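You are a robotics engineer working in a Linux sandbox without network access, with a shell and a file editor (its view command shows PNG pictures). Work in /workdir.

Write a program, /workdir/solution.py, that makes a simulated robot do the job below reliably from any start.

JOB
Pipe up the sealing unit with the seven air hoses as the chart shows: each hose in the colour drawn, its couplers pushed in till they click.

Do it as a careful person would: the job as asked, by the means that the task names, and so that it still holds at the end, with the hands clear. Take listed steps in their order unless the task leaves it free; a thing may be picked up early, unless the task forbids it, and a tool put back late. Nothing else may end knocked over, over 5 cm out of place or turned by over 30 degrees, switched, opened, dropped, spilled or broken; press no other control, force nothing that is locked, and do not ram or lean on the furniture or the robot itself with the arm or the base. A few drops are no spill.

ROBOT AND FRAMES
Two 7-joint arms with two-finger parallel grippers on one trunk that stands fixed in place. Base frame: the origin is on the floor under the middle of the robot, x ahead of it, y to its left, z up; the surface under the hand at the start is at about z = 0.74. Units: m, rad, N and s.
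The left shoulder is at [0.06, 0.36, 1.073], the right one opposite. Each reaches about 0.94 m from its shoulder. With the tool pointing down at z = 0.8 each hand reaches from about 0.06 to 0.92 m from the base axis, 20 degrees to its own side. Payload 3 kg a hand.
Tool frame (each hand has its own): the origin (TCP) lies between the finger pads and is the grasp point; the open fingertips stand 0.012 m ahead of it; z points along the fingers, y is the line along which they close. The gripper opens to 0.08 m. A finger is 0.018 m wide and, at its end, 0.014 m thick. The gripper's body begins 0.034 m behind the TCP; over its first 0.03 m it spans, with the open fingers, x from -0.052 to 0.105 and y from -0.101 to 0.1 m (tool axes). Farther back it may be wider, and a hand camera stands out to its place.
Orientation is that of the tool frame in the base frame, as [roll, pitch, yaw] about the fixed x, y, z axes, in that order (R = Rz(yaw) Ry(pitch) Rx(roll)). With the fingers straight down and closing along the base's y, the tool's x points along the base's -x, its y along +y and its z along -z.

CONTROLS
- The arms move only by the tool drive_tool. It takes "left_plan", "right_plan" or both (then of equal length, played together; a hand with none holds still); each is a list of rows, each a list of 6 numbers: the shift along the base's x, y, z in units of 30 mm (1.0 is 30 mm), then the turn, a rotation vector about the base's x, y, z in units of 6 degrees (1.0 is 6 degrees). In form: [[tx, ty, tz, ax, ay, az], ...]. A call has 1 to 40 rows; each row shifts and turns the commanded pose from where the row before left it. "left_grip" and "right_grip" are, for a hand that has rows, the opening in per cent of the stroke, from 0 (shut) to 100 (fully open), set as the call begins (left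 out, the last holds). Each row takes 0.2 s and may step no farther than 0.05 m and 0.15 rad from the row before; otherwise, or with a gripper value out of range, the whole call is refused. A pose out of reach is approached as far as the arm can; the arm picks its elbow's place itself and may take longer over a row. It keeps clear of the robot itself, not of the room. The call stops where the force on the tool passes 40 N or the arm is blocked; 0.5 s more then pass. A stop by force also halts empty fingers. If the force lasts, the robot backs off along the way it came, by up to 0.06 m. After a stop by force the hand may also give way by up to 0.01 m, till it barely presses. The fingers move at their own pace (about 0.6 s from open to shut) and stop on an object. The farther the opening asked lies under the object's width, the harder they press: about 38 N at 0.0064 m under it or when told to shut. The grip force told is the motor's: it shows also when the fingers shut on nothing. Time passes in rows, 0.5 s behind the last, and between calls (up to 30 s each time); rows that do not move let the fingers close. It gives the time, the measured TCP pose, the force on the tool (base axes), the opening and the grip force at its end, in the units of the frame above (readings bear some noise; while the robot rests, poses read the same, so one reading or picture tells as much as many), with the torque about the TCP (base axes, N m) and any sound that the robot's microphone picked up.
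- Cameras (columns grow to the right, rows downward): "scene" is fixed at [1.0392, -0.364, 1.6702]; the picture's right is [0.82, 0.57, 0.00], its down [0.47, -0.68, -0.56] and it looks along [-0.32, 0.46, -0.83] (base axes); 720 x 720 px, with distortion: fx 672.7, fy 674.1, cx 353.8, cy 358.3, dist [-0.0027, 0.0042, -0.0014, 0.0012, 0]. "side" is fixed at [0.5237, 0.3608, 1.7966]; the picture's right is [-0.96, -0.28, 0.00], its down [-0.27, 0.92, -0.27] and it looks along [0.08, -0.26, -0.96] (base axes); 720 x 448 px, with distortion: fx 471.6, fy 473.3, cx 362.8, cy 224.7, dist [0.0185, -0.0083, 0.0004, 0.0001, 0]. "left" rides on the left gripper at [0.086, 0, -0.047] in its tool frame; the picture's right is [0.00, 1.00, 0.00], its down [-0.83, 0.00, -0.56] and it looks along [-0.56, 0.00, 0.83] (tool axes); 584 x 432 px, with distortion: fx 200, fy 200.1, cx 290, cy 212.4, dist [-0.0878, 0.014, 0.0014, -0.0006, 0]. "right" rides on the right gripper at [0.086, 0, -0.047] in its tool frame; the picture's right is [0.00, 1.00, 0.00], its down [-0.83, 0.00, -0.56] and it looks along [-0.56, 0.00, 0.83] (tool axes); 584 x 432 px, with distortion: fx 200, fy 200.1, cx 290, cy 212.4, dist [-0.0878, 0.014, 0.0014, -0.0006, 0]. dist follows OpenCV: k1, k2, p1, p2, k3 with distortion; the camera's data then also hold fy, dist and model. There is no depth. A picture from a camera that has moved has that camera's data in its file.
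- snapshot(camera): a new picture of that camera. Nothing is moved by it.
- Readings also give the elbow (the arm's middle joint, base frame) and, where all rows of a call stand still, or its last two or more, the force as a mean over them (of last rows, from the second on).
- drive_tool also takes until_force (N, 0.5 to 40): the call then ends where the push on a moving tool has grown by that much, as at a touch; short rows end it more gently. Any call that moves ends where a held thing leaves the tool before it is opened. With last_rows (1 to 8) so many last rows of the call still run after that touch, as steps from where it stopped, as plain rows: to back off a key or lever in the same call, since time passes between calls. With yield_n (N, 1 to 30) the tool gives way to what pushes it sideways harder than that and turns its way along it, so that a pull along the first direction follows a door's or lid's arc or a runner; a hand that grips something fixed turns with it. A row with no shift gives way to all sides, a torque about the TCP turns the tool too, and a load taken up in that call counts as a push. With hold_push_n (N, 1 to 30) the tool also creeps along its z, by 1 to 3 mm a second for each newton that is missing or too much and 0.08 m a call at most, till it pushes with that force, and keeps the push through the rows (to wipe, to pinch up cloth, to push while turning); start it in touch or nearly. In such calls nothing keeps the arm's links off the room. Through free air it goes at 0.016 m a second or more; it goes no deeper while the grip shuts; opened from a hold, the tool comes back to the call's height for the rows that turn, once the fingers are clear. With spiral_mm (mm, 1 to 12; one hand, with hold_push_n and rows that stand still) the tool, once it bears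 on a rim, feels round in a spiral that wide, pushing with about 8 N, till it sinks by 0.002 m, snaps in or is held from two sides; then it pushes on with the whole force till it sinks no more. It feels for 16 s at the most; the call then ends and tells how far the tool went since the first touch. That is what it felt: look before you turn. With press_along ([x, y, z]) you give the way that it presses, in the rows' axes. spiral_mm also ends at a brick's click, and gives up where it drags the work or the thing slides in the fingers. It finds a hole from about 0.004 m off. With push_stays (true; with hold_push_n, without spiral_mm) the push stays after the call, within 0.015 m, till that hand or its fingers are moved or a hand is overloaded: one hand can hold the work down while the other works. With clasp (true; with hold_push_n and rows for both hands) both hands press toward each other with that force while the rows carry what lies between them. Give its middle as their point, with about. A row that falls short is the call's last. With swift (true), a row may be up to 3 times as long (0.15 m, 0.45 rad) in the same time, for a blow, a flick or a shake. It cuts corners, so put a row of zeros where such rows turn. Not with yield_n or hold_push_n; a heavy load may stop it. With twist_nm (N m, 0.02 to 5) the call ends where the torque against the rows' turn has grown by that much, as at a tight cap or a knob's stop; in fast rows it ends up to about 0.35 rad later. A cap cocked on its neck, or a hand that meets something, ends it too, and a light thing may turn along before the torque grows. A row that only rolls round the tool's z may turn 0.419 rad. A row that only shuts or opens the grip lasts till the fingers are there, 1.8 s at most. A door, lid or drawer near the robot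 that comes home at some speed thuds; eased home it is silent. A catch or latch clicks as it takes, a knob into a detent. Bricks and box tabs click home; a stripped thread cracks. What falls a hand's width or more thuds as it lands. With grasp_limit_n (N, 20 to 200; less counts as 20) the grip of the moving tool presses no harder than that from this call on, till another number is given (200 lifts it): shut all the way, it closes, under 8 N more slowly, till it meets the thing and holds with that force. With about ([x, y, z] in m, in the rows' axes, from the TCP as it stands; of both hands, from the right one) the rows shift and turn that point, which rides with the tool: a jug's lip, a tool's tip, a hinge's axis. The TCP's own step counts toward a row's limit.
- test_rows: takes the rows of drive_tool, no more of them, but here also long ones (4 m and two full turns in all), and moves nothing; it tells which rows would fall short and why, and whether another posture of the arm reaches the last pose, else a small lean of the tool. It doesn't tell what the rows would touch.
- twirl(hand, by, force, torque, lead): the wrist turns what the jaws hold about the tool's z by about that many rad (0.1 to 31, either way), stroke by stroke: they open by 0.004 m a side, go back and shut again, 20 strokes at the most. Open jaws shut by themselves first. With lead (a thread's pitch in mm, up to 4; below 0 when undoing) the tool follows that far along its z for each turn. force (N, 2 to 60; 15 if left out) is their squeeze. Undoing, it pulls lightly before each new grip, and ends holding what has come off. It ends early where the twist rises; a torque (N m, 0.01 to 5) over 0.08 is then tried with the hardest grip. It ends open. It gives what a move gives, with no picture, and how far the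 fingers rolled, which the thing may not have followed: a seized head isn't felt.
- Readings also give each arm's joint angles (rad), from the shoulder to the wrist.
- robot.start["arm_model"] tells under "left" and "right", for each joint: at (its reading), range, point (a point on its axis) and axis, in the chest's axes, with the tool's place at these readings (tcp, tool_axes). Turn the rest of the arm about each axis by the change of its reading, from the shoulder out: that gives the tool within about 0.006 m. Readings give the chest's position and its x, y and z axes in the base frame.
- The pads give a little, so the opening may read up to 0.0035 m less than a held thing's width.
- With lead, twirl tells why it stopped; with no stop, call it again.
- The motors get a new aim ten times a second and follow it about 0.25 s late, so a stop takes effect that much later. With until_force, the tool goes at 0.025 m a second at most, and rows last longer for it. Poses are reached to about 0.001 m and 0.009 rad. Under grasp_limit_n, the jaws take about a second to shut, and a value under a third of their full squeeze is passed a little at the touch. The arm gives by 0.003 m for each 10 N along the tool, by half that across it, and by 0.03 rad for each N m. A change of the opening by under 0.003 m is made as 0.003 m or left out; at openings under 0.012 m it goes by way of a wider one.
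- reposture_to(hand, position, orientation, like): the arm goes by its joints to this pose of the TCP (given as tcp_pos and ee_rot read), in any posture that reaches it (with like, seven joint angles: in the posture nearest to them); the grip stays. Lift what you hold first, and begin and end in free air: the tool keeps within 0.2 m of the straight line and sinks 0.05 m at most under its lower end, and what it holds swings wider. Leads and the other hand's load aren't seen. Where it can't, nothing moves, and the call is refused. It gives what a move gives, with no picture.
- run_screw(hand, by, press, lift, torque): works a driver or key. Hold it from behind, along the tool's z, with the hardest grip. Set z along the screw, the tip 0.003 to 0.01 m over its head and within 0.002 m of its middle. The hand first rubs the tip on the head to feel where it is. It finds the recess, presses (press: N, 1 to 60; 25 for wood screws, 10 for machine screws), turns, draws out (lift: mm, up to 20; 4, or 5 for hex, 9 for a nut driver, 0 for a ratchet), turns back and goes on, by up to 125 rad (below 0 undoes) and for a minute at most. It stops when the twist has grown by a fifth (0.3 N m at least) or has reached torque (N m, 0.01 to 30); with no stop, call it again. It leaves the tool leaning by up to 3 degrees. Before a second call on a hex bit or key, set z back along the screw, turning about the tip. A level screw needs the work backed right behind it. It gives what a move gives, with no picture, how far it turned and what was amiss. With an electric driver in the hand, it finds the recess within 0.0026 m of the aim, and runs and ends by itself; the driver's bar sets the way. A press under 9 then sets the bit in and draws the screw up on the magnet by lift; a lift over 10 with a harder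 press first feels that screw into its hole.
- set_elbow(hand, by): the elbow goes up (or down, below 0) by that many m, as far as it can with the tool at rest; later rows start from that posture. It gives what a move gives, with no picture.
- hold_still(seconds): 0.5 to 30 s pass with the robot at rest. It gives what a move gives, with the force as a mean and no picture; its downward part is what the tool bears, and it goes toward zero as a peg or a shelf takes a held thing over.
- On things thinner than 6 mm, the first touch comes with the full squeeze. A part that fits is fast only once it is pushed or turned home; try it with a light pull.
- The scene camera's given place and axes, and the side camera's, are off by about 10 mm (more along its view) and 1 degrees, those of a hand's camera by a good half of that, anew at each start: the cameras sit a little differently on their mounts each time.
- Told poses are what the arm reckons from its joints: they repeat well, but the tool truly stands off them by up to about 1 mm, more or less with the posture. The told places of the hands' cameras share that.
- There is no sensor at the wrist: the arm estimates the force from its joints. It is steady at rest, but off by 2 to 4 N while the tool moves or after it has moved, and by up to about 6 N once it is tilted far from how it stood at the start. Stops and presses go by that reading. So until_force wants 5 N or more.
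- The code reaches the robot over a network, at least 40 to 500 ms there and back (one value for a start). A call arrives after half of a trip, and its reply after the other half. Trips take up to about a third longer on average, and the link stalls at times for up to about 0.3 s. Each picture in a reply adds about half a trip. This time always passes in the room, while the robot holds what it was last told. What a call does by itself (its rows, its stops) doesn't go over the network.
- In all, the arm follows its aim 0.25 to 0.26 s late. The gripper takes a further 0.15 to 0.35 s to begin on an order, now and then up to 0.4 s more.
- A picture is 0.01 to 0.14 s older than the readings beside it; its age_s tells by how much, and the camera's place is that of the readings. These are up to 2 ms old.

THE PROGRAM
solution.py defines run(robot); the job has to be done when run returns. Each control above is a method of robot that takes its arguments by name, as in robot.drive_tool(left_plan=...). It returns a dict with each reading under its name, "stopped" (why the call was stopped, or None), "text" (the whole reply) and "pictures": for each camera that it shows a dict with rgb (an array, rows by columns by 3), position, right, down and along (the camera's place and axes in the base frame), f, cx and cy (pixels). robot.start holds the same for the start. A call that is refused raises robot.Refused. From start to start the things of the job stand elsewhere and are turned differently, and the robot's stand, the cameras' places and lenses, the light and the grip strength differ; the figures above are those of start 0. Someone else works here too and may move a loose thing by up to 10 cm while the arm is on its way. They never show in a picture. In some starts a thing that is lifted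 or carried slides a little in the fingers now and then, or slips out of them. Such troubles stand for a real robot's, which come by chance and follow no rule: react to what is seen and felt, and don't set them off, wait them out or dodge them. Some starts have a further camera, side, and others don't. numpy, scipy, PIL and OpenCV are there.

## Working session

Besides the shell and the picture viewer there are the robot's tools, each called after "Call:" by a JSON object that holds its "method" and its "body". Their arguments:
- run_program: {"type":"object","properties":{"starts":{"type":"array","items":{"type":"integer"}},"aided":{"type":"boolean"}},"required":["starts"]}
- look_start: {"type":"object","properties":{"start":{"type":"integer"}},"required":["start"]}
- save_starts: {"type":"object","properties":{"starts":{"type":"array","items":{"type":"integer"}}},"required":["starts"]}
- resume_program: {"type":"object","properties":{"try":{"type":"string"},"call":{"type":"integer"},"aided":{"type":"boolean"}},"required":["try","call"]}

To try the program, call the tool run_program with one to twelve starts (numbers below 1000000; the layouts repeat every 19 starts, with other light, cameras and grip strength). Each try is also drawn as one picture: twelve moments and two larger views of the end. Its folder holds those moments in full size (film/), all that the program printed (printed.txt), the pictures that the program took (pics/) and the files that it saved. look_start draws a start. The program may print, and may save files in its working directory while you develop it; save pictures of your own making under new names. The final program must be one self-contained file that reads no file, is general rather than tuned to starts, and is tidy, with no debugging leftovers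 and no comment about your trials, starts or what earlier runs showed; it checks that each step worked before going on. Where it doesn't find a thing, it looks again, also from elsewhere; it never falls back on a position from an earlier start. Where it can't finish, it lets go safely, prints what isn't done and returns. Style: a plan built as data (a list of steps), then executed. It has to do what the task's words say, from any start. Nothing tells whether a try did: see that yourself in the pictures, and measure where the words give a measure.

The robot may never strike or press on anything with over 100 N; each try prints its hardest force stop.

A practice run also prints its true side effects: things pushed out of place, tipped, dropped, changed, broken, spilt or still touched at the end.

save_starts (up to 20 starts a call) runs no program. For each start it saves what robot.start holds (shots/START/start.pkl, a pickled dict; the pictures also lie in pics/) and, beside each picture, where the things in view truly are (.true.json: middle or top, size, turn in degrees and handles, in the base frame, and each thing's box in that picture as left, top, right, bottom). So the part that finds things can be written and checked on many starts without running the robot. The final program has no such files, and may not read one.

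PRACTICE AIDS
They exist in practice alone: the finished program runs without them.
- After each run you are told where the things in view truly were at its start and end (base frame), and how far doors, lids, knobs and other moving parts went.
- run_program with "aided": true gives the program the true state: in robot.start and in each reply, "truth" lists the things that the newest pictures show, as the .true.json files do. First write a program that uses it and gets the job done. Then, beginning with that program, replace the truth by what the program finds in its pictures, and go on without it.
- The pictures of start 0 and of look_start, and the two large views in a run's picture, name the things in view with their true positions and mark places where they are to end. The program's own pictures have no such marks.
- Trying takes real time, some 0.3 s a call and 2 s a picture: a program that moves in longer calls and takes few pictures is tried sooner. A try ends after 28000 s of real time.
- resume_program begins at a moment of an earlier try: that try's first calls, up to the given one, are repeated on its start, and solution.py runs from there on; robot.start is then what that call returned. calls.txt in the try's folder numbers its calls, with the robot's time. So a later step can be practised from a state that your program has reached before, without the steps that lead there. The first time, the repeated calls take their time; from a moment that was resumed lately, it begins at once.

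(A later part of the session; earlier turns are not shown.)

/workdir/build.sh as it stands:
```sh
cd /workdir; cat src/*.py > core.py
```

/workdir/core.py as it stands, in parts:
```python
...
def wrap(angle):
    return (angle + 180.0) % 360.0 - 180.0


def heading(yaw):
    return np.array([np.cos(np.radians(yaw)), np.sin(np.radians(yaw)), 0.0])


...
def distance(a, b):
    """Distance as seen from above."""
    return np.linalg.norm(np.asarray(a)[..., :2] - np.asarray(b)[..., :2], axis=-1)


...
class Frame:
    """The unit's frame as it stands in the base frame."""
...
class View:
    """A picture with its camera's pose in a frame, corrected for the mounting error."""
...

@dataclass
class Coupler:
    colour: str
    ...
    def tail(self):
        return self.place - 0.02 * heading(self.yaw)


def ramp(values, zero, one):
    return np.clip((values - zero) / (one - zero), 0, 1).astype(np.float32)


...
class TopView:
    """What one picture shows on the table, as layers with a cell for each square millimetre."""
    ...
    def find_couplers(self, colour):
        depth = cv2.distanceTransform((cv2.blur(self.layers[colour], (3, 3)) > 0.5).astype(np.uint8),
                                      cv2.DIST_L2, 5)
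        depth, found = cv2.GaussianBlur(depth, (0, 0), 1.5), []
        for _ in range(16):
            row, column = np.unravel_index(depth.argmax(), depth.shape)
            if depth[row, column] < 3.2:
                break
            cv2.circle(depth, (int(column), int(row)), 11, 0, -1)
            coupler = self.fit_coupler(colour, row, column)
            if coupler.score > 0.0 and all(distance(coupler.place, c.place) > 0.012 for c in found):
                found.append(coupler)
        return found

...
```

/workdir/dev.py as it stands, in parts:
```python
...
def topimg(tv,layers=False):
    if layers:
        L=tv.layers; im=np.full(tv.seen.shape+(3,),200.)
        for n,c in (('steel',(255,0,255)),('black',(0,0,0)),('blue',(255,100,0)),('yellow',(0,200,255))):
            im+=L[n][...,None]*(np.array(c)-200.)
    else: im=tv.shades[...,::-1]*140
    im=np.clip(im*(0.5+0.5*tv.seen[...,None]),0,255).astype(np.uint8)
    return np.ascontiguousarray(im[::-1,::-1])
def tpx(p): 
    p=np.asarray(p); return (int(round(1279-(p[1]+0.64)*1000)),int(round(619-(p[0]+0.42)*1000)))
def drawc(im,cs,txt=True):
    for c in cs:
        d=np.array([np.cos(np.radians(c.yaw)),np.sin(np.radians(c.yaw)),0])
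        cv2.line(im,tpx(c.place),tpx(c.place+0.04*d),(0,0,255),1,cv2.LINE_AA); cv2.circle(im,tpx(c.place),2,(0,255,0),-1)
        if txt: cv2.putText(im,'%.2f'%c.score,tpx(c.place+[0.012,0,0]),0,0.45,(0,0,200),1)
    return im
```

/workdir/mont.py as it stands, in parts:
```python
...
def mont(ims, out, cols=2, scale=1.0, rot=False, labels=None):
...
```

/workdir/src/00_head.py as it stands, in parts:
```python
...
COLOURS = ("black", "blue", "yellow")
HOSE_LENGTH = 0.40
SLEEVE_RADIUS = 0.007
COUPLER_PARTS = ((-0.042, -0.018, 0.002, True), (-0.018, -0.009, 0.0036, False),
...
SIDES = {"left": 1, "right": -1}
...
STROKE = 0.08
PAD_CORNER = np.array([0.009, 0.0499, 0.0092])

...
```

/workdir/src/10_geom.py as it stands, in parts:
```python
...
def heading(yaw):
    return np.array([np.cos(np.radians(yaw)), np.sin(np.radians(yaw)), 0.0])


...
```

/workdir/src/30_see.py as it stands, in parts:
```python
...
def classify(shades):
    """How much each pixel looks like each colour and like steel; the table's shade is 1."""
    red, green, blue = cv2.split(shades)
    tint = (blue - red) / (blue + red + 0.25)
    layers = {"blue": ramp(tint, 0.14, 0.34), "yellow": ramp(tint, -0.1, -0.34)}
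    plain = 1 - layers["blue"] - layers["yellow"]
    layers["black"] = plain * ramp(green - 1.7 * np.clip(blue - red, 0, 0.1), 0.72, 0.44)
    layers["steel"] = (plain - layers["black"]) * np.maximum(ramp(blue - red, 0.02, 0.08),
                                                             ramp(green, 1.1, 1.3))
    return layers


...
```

View /workdir/v/b.png

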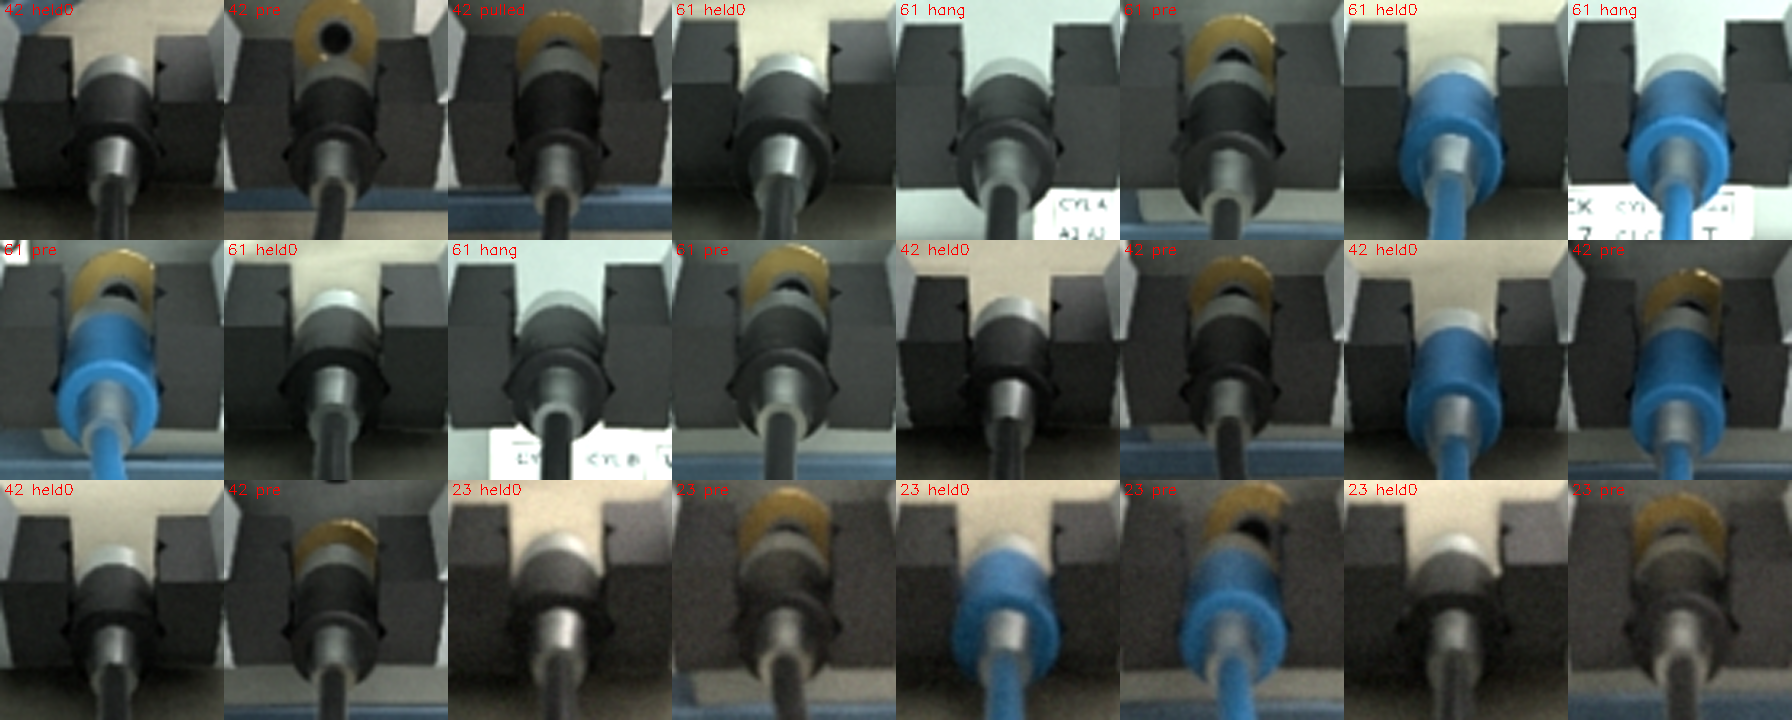

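View /workdir/v/a.png

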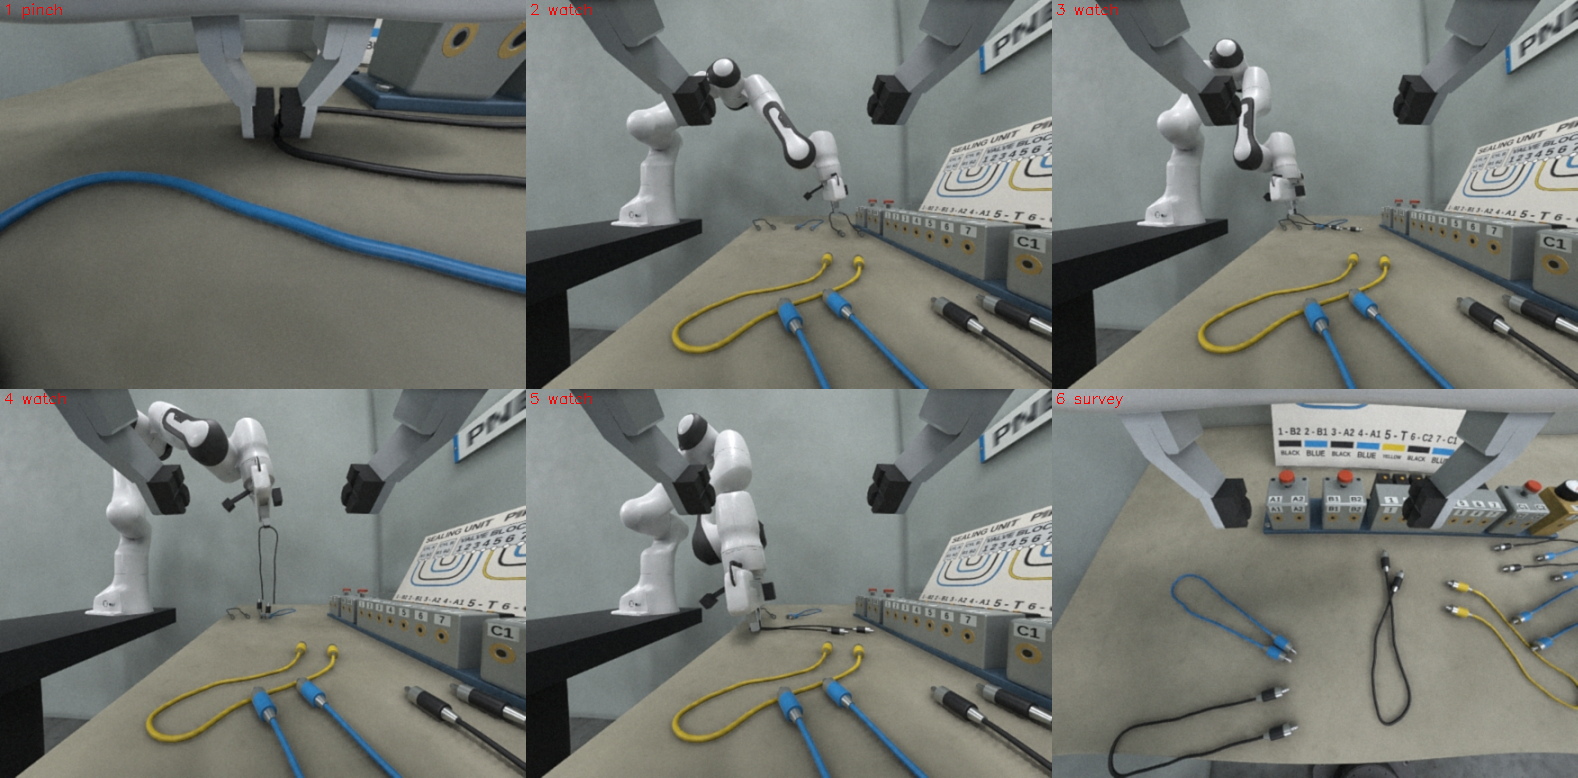

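```bash
cd /workdir && sed -i 's/np.array(\[0.009, 0.0499, 0.0092\])/np.array([0.0087, 0.0499, 0.0092])/' src/00_head.py && python3 - <<'E'
s=open('src/30_see.py').read()
s=s.replace("@dataclass\nclass Coupler","@dataclass(eq=False)\nclass Coupler").replace("coupler.score > 0.0","coupler.score > 0.33")
open('src/30_see.py','w').write(s)
E
cat > src/40_scene.py <<'E'


@dataclass(eq=False)
class Hose:
    """A hose as followed from one of its couplers; the other is None unless it is seen loose."""
    near: Coupler
    far: Coupler | None
    path: np.ndarray
    doubt: float

    def reversed(self):
        return Hose(self.far, self.near, self.path[::-1], self.doubt)

    @property
    def bend(self):
        """1 if the other leg lies on the left of the near coupler, -1 if on its right."""
        steps = np.diff(self.path[len(self.path) // 3:-len(self.path) // 3], axis=0)
        return np.sign(np.cross(steps[:-1], steps[1:])[:, 2].sum())


class Scene:
    """Top views joined into one; each cell is taken from the view that looks most squarely at it."""

    def __init__(self, views):
        self.tops = [TopView(view) for view in views]
        slants = np.array([distance(TopView.POINTS, top.view.origin) / top.view.origin[2]
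                           + 9.0 * ~top.seen for top in self.tops])
        self.seen = slants.min(0) < 1.8
        self.layers = {name: self.seen * np.choose(slants.argmin(0), [top.layers[name] for top in self.tops])
                       for name in (*COLOURS, "steel")}
        self.clutter = np.clip(sum(self.layers[colour] for colour in COLOURS), 0, 1)
        self.couplers = []
        for coupler in sorted((c for top in self.tops for c in top.couplers), key=lambda c: -c.score):
            if all(distance(coupler.place, other.place) > 0.012 for other in self.couplers):
                self.couplers.append(coupler)

    @staticmethod
    def cells(points):
        return np.round((np.asarray(points)[..., :2] - TopView.CORNER)[..., ::-1] * 1000).astype(np.int32)

    @staticmethod
    def read(layer, points):
        cells = (np.asarray(points)[..., :2] - TopView.CORNER) * 1000
        return ndimage.map_coordinates(layer, np.moveaxis(np.atleast_2d(cells), -1, 0), order=1,
                                       mode="nearest")

    def evidence(self, colour):
        """How likely each cell lies on a hose of this colour; hidden cells count as undecided."""
        own = cv2.GaussianBlur(self.layers[colour], (0, 0), 1.2)
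        hidden = cv2.dilate(np.maximum(self.clutter - self.layers[colour], ~self.seen), np.ones((5, 5)))
        evidence = np.maximum(ramp(own, 0.05, 0.8), 0.6 * hidden)
        for coupler in self.couplers:
            ends = [coupler.place + along * heading(coupler.yaw) for along in (-0.008, 0.016)]
            cv2.line(evidence, *self.cells(ends).tolist(), 0.5, 17)
        return evidence

    def follow(self, near, ends):
        """Follow a hose from a coupler, by beam search; ends gives a cost for each likely end."""
        evidence, turns = self.evidence(near.colour), np.array([0, 5, -5, 12, -12, 22, -22, 36, -36])
        start = TopView.CORNER + self.tops[0].cells(near.tail)[::-1] / 1000
        places = np.array([start if near.place[2] > 0.02 else near.tail[:2]])
        places = places + np.outer([0, -0.002, 0.002], heading(near.yaw + 90)[:2])
        yaws, costs, history, outcomes = np.full(3, near.yaw + 180.0), np.zeros(3), [], []
        for count in range(1, round(1.2 * HOSE_LENGTH / TRACE_STEP)):
            parents = np.repeat(np.arange(len(yaws)), len(turns))
            yaws = (yaws[:, None] + turns).ravel()
            places = places[parents] + TRACE_STEP * np.c_[np.cos(np.radians(yaws)), np.sin(np.radians(yaws))]
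            costs = (costs[:, None] + (turns / 32) ** 2).ravel() + 2 * (1 - self.read(evidence, places)) ** 2
            order = np.argsort(costs)
            keys = np.round(np.c_[places[order] / 0.0015, yaws[order] % 360 / 9]) @ [1e5, 1e2, 1]
            kept = order[np.sort(np.unique(keys, return_index=True)[1])[:700]]
            places, yaws, costs = places[kept], yaws[kept], costs[kept]
            history.append((places, parents[kept]))
            excess = count * TRACE_STEP - HOSE_LENGTH
            if abs(excess) < TRACE_STEP / 2:
                outcomes.append((costs[0] + 25, count, 0, None))
            for end, cost in ends.items() if excess > -0.1 else ():
                totals = costs + (distance(places, end.tail) / 0.003) ** 2 + (wrap(yaws - end.yaw) / 20) ** 2
                outcomes.append((totals.min() + cost + (excess / 0.02) ** 2 - 30 * excess, count,
                                 totals.argmin(), end))
        doubt, count, index, far = min(outcomes, key=lambda outcome: outcome[0])
        path = []
        for places, parents in history[count - 1::-1]:
            path.append([*places[index], 0.002])
            index = parents[index]
        return Hose(near, far, np.array(path[::-1]), doubt)

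    def loose_hoses(self):
        """The hoses that lie on the table, each as followed from either of its couplers."""
        free, hoses = list(self.couplers), []
        while free:
            found = [self.follow(near, {c: 0 for c in free if c is not near and c.colour == near.colour})
                     for near in free]
            for hose in sorted(found, key=lambda hose: hose.doubt):
                if hose.near in free and hose.far in [*free, None]:
                    hoses += [hose, hose.reversed()] if hose.far else [hose]
                    free = [c for c in free if c not in (hose.near, hose.far)]
        return hoses
E
python3 - <<'E'
s=open('/workdir/src/00_head.py').read()
s=s.replace("SLEEVE_RADIUS = ","TRACE_STEP = 0.004\nSLEEVE_RADIUS = ",1)
open('/workdir/src/00_head.py','w').write(s)
E
cat >> dev.py <<'E'
def sceneimg(sc,hoses=()):
    import core
    sl=np.array([core.distance(t.POINTS,t.view.origin)/t.view.origin[2]+9.0*~t.seen for t in sc.tops]).argmin(0)[::-1,::-1]
    im=np.ascontiguousarray(np.choose(sl[...,None],[topimg(t) for t in sc.tops]))
    cols=[(0,0,255),(0,255,0),(255,0,255),(0,140,255),(255,255,0),(255,255,255),(128,0,255),(0,255,255)]; done=[]
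    for h in hoses:
        if h.near in done: continue
        done+=[h.near,h.far]
        cv2.polylines(im,[np.array([tpx(p) for p in h.path])],False,cols[len(done)//2%8],1,cv2.LINE_AA)
        cv2.putText(im,'%.0f/%d%s'%(h.doubt,len(h.path)*4,'' if h.far else '?'),tpx(h.path[len(h.path)//2]),0,0.55,cols[len(done)//2%8],1)
    return drawc(im,sc.couplers)
E
cat > t13.py <<'E'
from dev import *
from core import *
from multiprocessing import Pool
import time
cv2.setNumThreads(1)
cal=pickle.load(open('cal.pkl','rb'))
def job(s):
    t=time.time(); sc=Scene([View(cal[s,h][2][0],Frame(*cal[s,h][0]),cal[s,h][1]) for h in SIDES]); t1=time.time(); H=sc.loose_hoses()
    print(s-19,len(sc.couplers),[(h.near.colour[:3],round(h.doubt),len(h.path)*4,round(1000*distance(h.near.place,h.far.place)) if h.far else None) for h in H[::2]],round(t1-t,1),round(time.time()-t1,1))
    return sceneimg(sc,H)[150:570,120:1160]
ims=Pool(2).map(job,range(19,38))
mont([ims[i] for i in (0,3,8,11,17,18)],'v/a.png',2,0.9)
E
sh build.sh; python3 t6.py | head -2; python3 t13.py | tr -d "' "
```

```text
[-0.2032 -0.0254  0.1086  0.0436  1.      2.    ]
[0.4949 0.5142 0.4561 0.0979 0.     0.    ]
314[(bla,3,420,45),(bla,4,412,45),(blu,4,412,45),(bla,5,404,46),(blu,8,416,45),(yel,12,416,45),(blu,20,416,45)]2.42.2
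414[(bla,5,416,45),(bla,6,404,46),(blu,7,416,45),(bla,9,416,45),(blu,9,412,45),(yel,18,420,45),(blu,34,412,45)]1.42.5
514[(bla,3,416,39),(blu,4,412,45),(yel,10,420,44),(blu,14,412,45),(bla,20,408,45),(blu,22,416,45),(bla,43,400,None)]2.62.2
914[(bla,3,420,24),(bla,5,420,45),(blu,5,412,46),(yel,6,416,45),(bla,7,404,51),(blu,7,420,45),(blu,44,412,45)]2.21.9
1014[(blu,3,412,46),(bla,4,408,45),(blu,4,416,43),(yel,5,416,45),(bla,5,424,46),(blu,10,416,45),(bla,43,400,None)]2.82.0
1114[(bla,2,408,44),(bla,3,416,44),(blu,3,412,43),(blu,4,416,40),(bla,9,420,45),(yel,12,420,45),(blu,45,400,None)]2.72.6
1214[(blu,2,416,45),(bla,3,412,45),(bla,3,416,44),(blu,3,412,45),(blu,3,416,45),(bla,4,424,45),(yel,6,420,45)]2.02.5
1314[(bla,3,420,45),(bla,3,420,45),(bla,4,408,45),(yel,7,420,45),(blu,13,416,45),(blu,15,412,45),(blu,58,400,None)]2.42.1
1413[(blu,3,420,45),(blu,4,412,44),(blu,5,412,45),(bla,7,420,44),(yel,8,416,45),(bla,8,420,46),(bla,29,400,None)]2.32.2
1814[(bla,3,416,45),(bla,4,408,47),(blu,5,416,44),(blu,5,408,45),(yel,8,420,45),(bla,9,420,45),(blu,11,416,46)]3.72.8
014[(blu,4,412,45),(bla,4,420,45),(blu,5,416,45),(yel,7,416,45),(bla,11,408,46),(blu,17,416,44),(bla,42,400,None)]2.12.0
114[(blu,3,412,43),(blu,5,412,45),(bla,8,420,45),(bla,8,420,46),(yel,8,416,45),(bla,10,408,45),(blu,26,412,50)]2.22.3
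214[(blu,3,416,45),(bla,4,408,45),(bla,4,416,45),(blu,4,412,45),(yel,6,420,45),(blu,6,416,46),(bla,7,416,44)]2.62.0
615[(bla,3,416,45),(yel,7,420,45),(bla,7,408,50),(blu,7,416,45),(blu,14,420,45),(blu,37,412,42),(bla,50,400,None),(blu,39,400,None)]2.42.5
714[(blu,2,412,42),(bla,3,408,45),(bla,3,420,45),(blu,3,416,46),(bla,4,420,47),(blu,4,416,45),(yel,11,420,45)]2.62.6
814[(blu,3,412,45),(blu,3,420,45),(bla,5,404,45),(bla,8,420,45),(blu,10,416,45),(yel,14,420,45),(bla,42,400,None)]2.92.6
1514[(bla,3,420,45),(blu,6,416,45),(bla,6,412,45),(blu,8,412,45),(yel,10,416,45),(bla,12,420,44),(blu,56,400,None)]3.52.8
1614[(blu,2,412,45),(bla,3,420,45),(blu,4,416,45),(yel,4,420,45),(bla,5,412,45),(bla,5,420,44),(blu,17,416,44)]3.62.4
1714[(blu,2,412,45),(bla,3,420,45),(bla,4,420,44),(yel,4,416,45),(bla,11,408,45),(blu,11,416,45),(blu,44,412,42)]4.12.7
```

View /workdir/v/a.png

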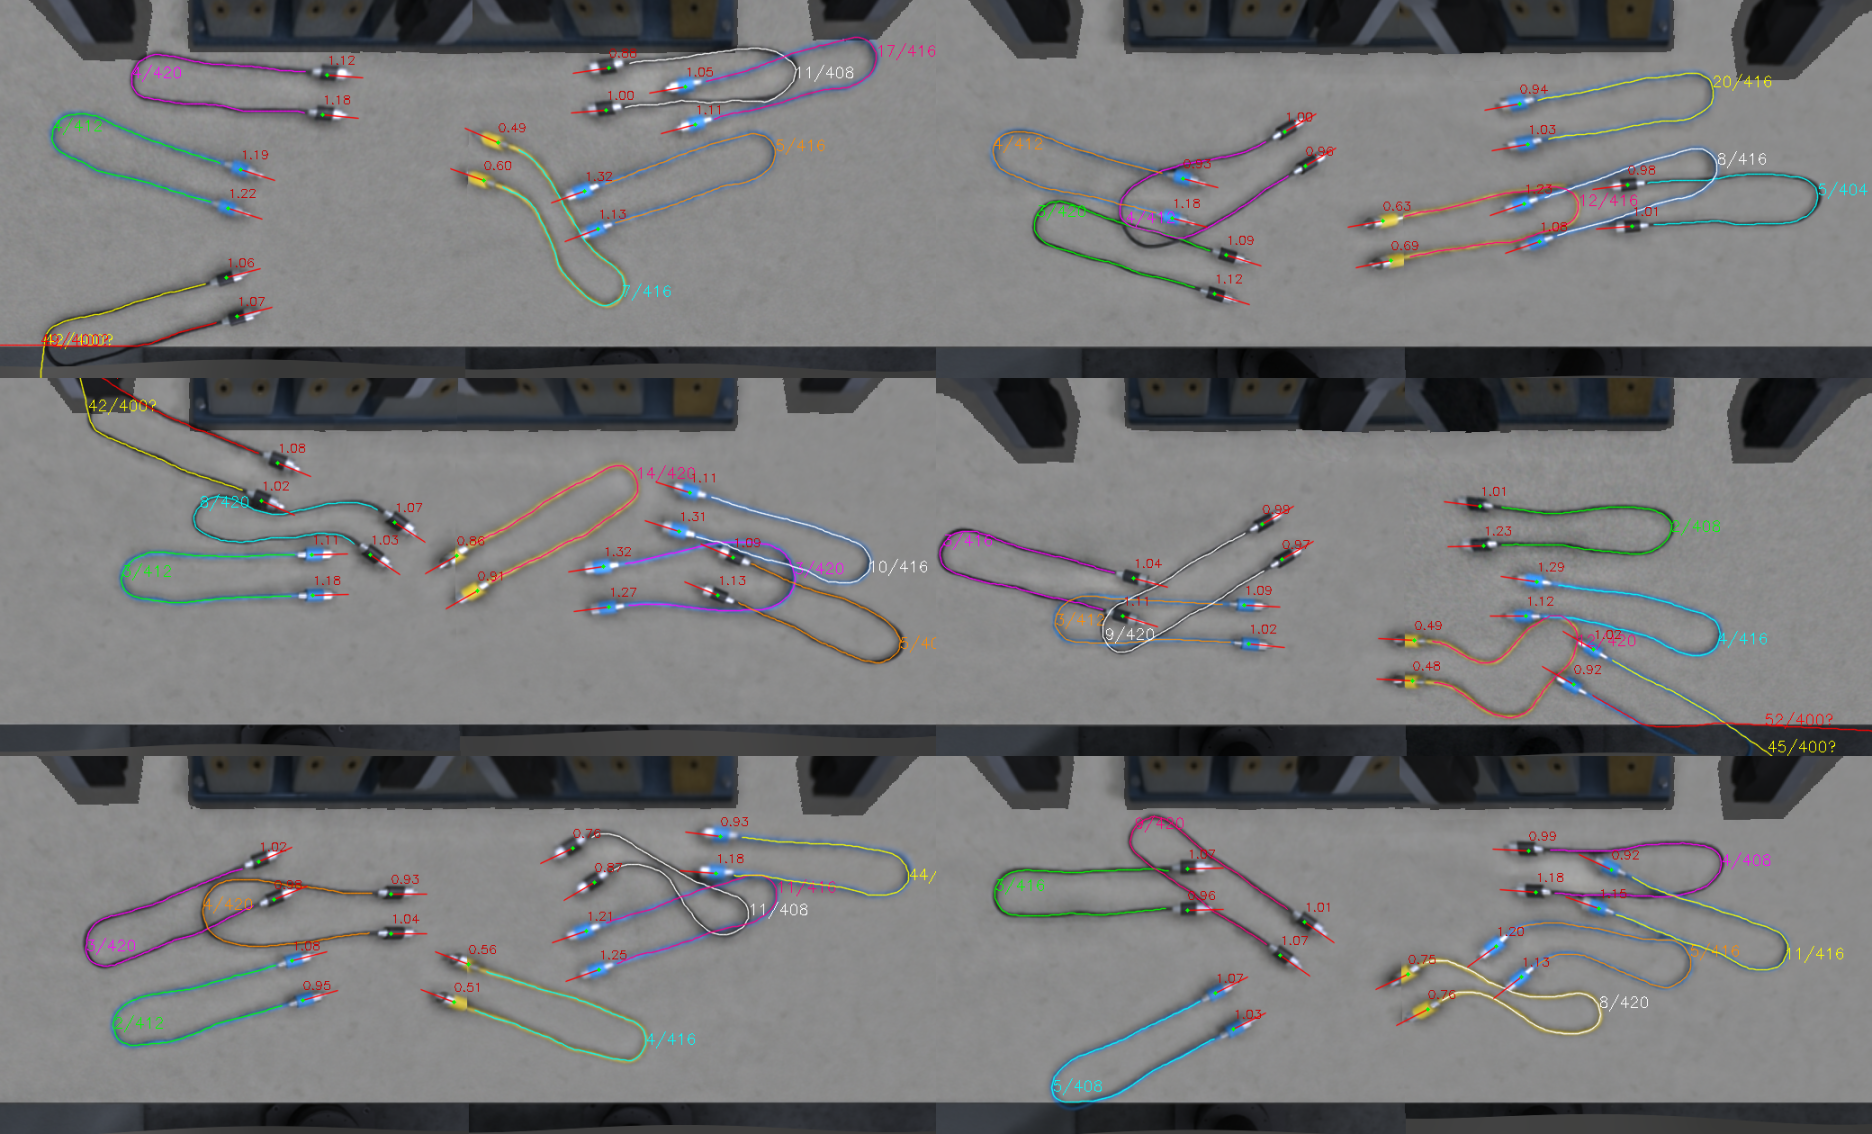

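```bash
cd /workdir && python3 - <<'E'
s=open('src/40_scene.py').read()
a=s.index("    def follow(")
s=s[:a]+'''    def strand(self, coupler, length=0.6 * HOSE_LENGTH):
        start = coupler.tail[:2]
        if coupler.place[2] > 2 * SLEEVE_RADIUS:
            start = TopView.CORNER + self.tops[0].cells(coupler.tail)[::-1] / 1000
        return Strand(coupler, start, self.evidence(coupler.colour), length)

    def hoses(self, plugged=()):
        """The hoses with a loose or one of the plugged couplers, as followed from either end."""
        strands = [self.strand(coupler) for coupler in (*plugged, *self.couplers)]
        joined = [a.join(b) for a, b in itertools.combinations(strands, 2)
                  if a.coupler.colour == b.coupler.colour]
        hoses, taken = [], set()
        for hose in sorted(joined, key=lambda hose: hose.doubt):
            if hose.doubt < 60 and not taken & {hose.near, hose.far}:
                hoses += [hose, hose.reversed()]
                taken |= {hose.near, hose.far}
        return hoses + [Hose(strand.coupler, None, strand.path(len(strand.beams) - 1, 0), 60)
                        for strand in strands if strand.coupler not in taken]
'''
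s=s.replace('''class Scene:''','''class Strand:
    """The likeliest courses of the hose that leaves a coupler, found by beam search."""

    TURNS = np.array([0, 5, -5, 12, -12, 22, -22, 36, -36])

    def __init__(self, coupler, start, evidence, length):
        self.coupler, self.beams = coupler, []
        places = start + np.outer([0, -0.002, 0.002], heading(coupler.yaw + 90)[:2])
        yaws, costs = np.full(3, coupler.yaw + 180.0), np.zeros(3)
        for _ in range(round(length / TRACE_STEP)):
            parents = np.repeat(np.arange(len(yaws)), len(self.TURNS))
            yaws = (yaws[:, None] + self.TURNS).ravel()
            places = places[parents] + TRACE_STEP * heading(yaws)[:, :2]
            costs = ((costs[:, None] + (self.TURNS / 28) ** 2).ravel()
                     + 2 * (1 - Scene.read(evidence, places)) ** 2)
            order = np.argsort(costs)
            keys = np.round(np.c_[places[order] / 0.002, yaws[order] % 360 / 12]) @ [1e5, 1e2, 1]
            kept = order[np.sort(np.unique(keys, return_index=True)[1])[:400]]
            places, yaws, costs = places[kept], yaws[kept], costs[kept]
            self.beams.append((places, yaws, costs, parents[kept]))

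    def path(self, level, index):
        points = []
        for places, _, _, parents in self.beams[level::-1]:
            points.append([*places[index], 0.0])
            index = parents[index]
        return np.array(points[::-1])

    def join(self, other):
        """The best hose that the two strands make where they meet halfway."""
        best = (np.inf,)
        for level in round(HOSE_LENGTH / 2 / TRACE_STEP) + np.arange(-8, 8):
            (here, yaws, costs, _), (there, back, more, _) = self.beams[level], other.beams[level]
            gaps, kinks = distance(here[:200, None], there[:200]), wrap(yaws[:200, None] - back[:200] + 180)
            totals = (costs[:200, None] + more[:200] + ((2 * (level + 1) * TRACE_STEP - HOSE_LENGTH) / 0.014) ** 2
                      + np.minimum((gaps / 0.003) ** 2 + (kinks / 28) ** 2, 12 + gaps / 0.003))
            best = min(best, (totals.min(), level, *np.unravel_index(totals.argmin(), totals.shape)))
        doubt, level, mine, theirs = best
        return Hose(self.coupler, other.coupler,
                    np.r_[self.path(level, mine), other.path(level, theirs)[-2::-1]], doubt)


class Scene:''')
s=s.replace("ramp(own, 0.05, 0.8)","ramp(own, 0.05, 0.7)")
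open('src/40_scene.py','w').write(s)
s=open('src/10_geom.py').read()
s=s.replace("    return np.array([np.cos(np.radians(yaw)), np.sin(np.radians(yaw)), 0.0])","    angle = np.radians(yaw)\n    return np.stack([np.cos(angle), np.sin(angle), 0 * angle], -1)")
open('src/10_geom.py','w').write(s)
E
sed -i 's/HOSE_LENGTH = 0.40/HOSE_LENGTH = 0.415/' src/00_head.py; sed -i 's/ramp(tint, 0.14, 0.34)/ramp(tint, 0.1, 0.32)/' src/30_see.py; sed -i 's/loose_hoses/hoses/' t13.py; sh build.sh;  python3 t13.py | tr -d "' "
```

```text
314[(blu,3,412,45),(bla,4,412,45),(blu,4,404,45),(bla,4,420,45),(blu,5,412,45),(bla,6,404,46),(yel,10,412,45)]2.92.1
414[(blu,4,412,45),(bla,5,404,46),(bla,5,412,45),(bla,5,412,45),(blu,7,412,45),(blu,8,412,45),(yel,11,420,45)]1.71.6
514[(blu,3,412,44),(bla,4,412,39),(blu,4,412,45),(blu,6,412,45),(yel,7,412,44),(bla,13,404,45),(bla,16,404,45)]2.21.5
614[(bla,4,412,45),(blu,4,412,45),(yel,5,420,45),(bla,5,404,50),(blu,7,412,45),(blu,10,412,43),(bla,32,404,45)]3.01.6
714[(blu,3,412,45),(blu,3,412,46),(blu,3,412,42),(bla,3,412,45),(bla,3,404,45),(bla,4,412,47),(yel,12,412,45)]2.81.7
814[(blu,3,420,45),(blu,3,412,45),(blu,3,412,45),(bla,5,404,45),(bla,6,420,45),(yel,8,412,45),(bla,15,412,45)]2.91.8
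1214[(blu,3,412,45),(bla,3,412,44),(blu,3,412,45),(blu,4,404,45),(bla,4,404,45),(bla,5,420,45),(yel,7,412,45)]2.41.6
1314[(bla,4,420,45),(bla,4,420,45),(bla,4,404,45),(blu,5,412,45),(yel,5,420,45),(blu,11,412,45),(blu,15,396,45)]3.01.6
1413[(blu,3,412,45),(blu,4,412,45),(blu,4,412,45),(bla,7,420,46),(bla,7,412,44),(yel,9,412,45),(bla,60,248,None)]3.11.8
1814[(bla,3,412,45),(blu,4,412,46),(blu,5,412,45),(bla,5,404,47),(blu,6,404,45),(yel,9,412,45),(bla,10,412,45)]3.32.0
014[(blu,3,412,45),(blu,3,412,45),(bla,5,412,45),(blu,6,412,44),(yel,7,412,45),(bla,9,404,46),(bla,13,404,45)]2.61.5
114[(blu,4,404,43),(blu,5,412,45),(blu,6,412,50),(bla,6,412,46),(bla,7,412,45),(bla,7,404,45),(yel,9,412,45)]2.71.8
214[(blu,3,412,45),(blu,3,412,45),(bla,5,412,45),(bla,5,404,45),(blu,5,412,45),(yel,6,412,45),(bla,8,412,44)]3.31.7
914[(blu,4,412,45),(yel,4,412,45),(bla,4,412,45),(bla,5,404,51),(bla,5,412,24),(blu,5,412,46),(blu,13,412,45)]3.21.7
1014[(blu,3,412,45),(blu,3,404,46),(blu,3,412,42),(yel,5,412,45),(bla,5,404,45),(bla,6,420,46),(bla,20,404,49)]3.41.8
1114[(blu,3,412,40),(bla,3,412,44),(blu,4,412,43),(bla,4,404,44),(bla,10,420,45),(yel,14,412,45),(blu,28,388,45)]3.21.9
1514[(blu,3,412,45),(blu,4,412,45),(bla,4,412,45),(bla,5,404,45),(yel,8,412,45),(bla,8,412,44),(blu,24,404,45)]2.92.0
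1614[(blu,3,412,45),(bla,4,412,45),(blu,4,412,45),(blu,4,412,44),(yel,4,420,45),(bla,6,412,45),(bla,7,420,44)]3.41.9
1715[(blu,4,412,45),(bla,4,420,44),(yel,4,412,45),(bla,4,412,45),(blu,9,412,45),(bla,10,404,45),(blu,15,412,42),(blu,60,248,None)]3.72.2
```

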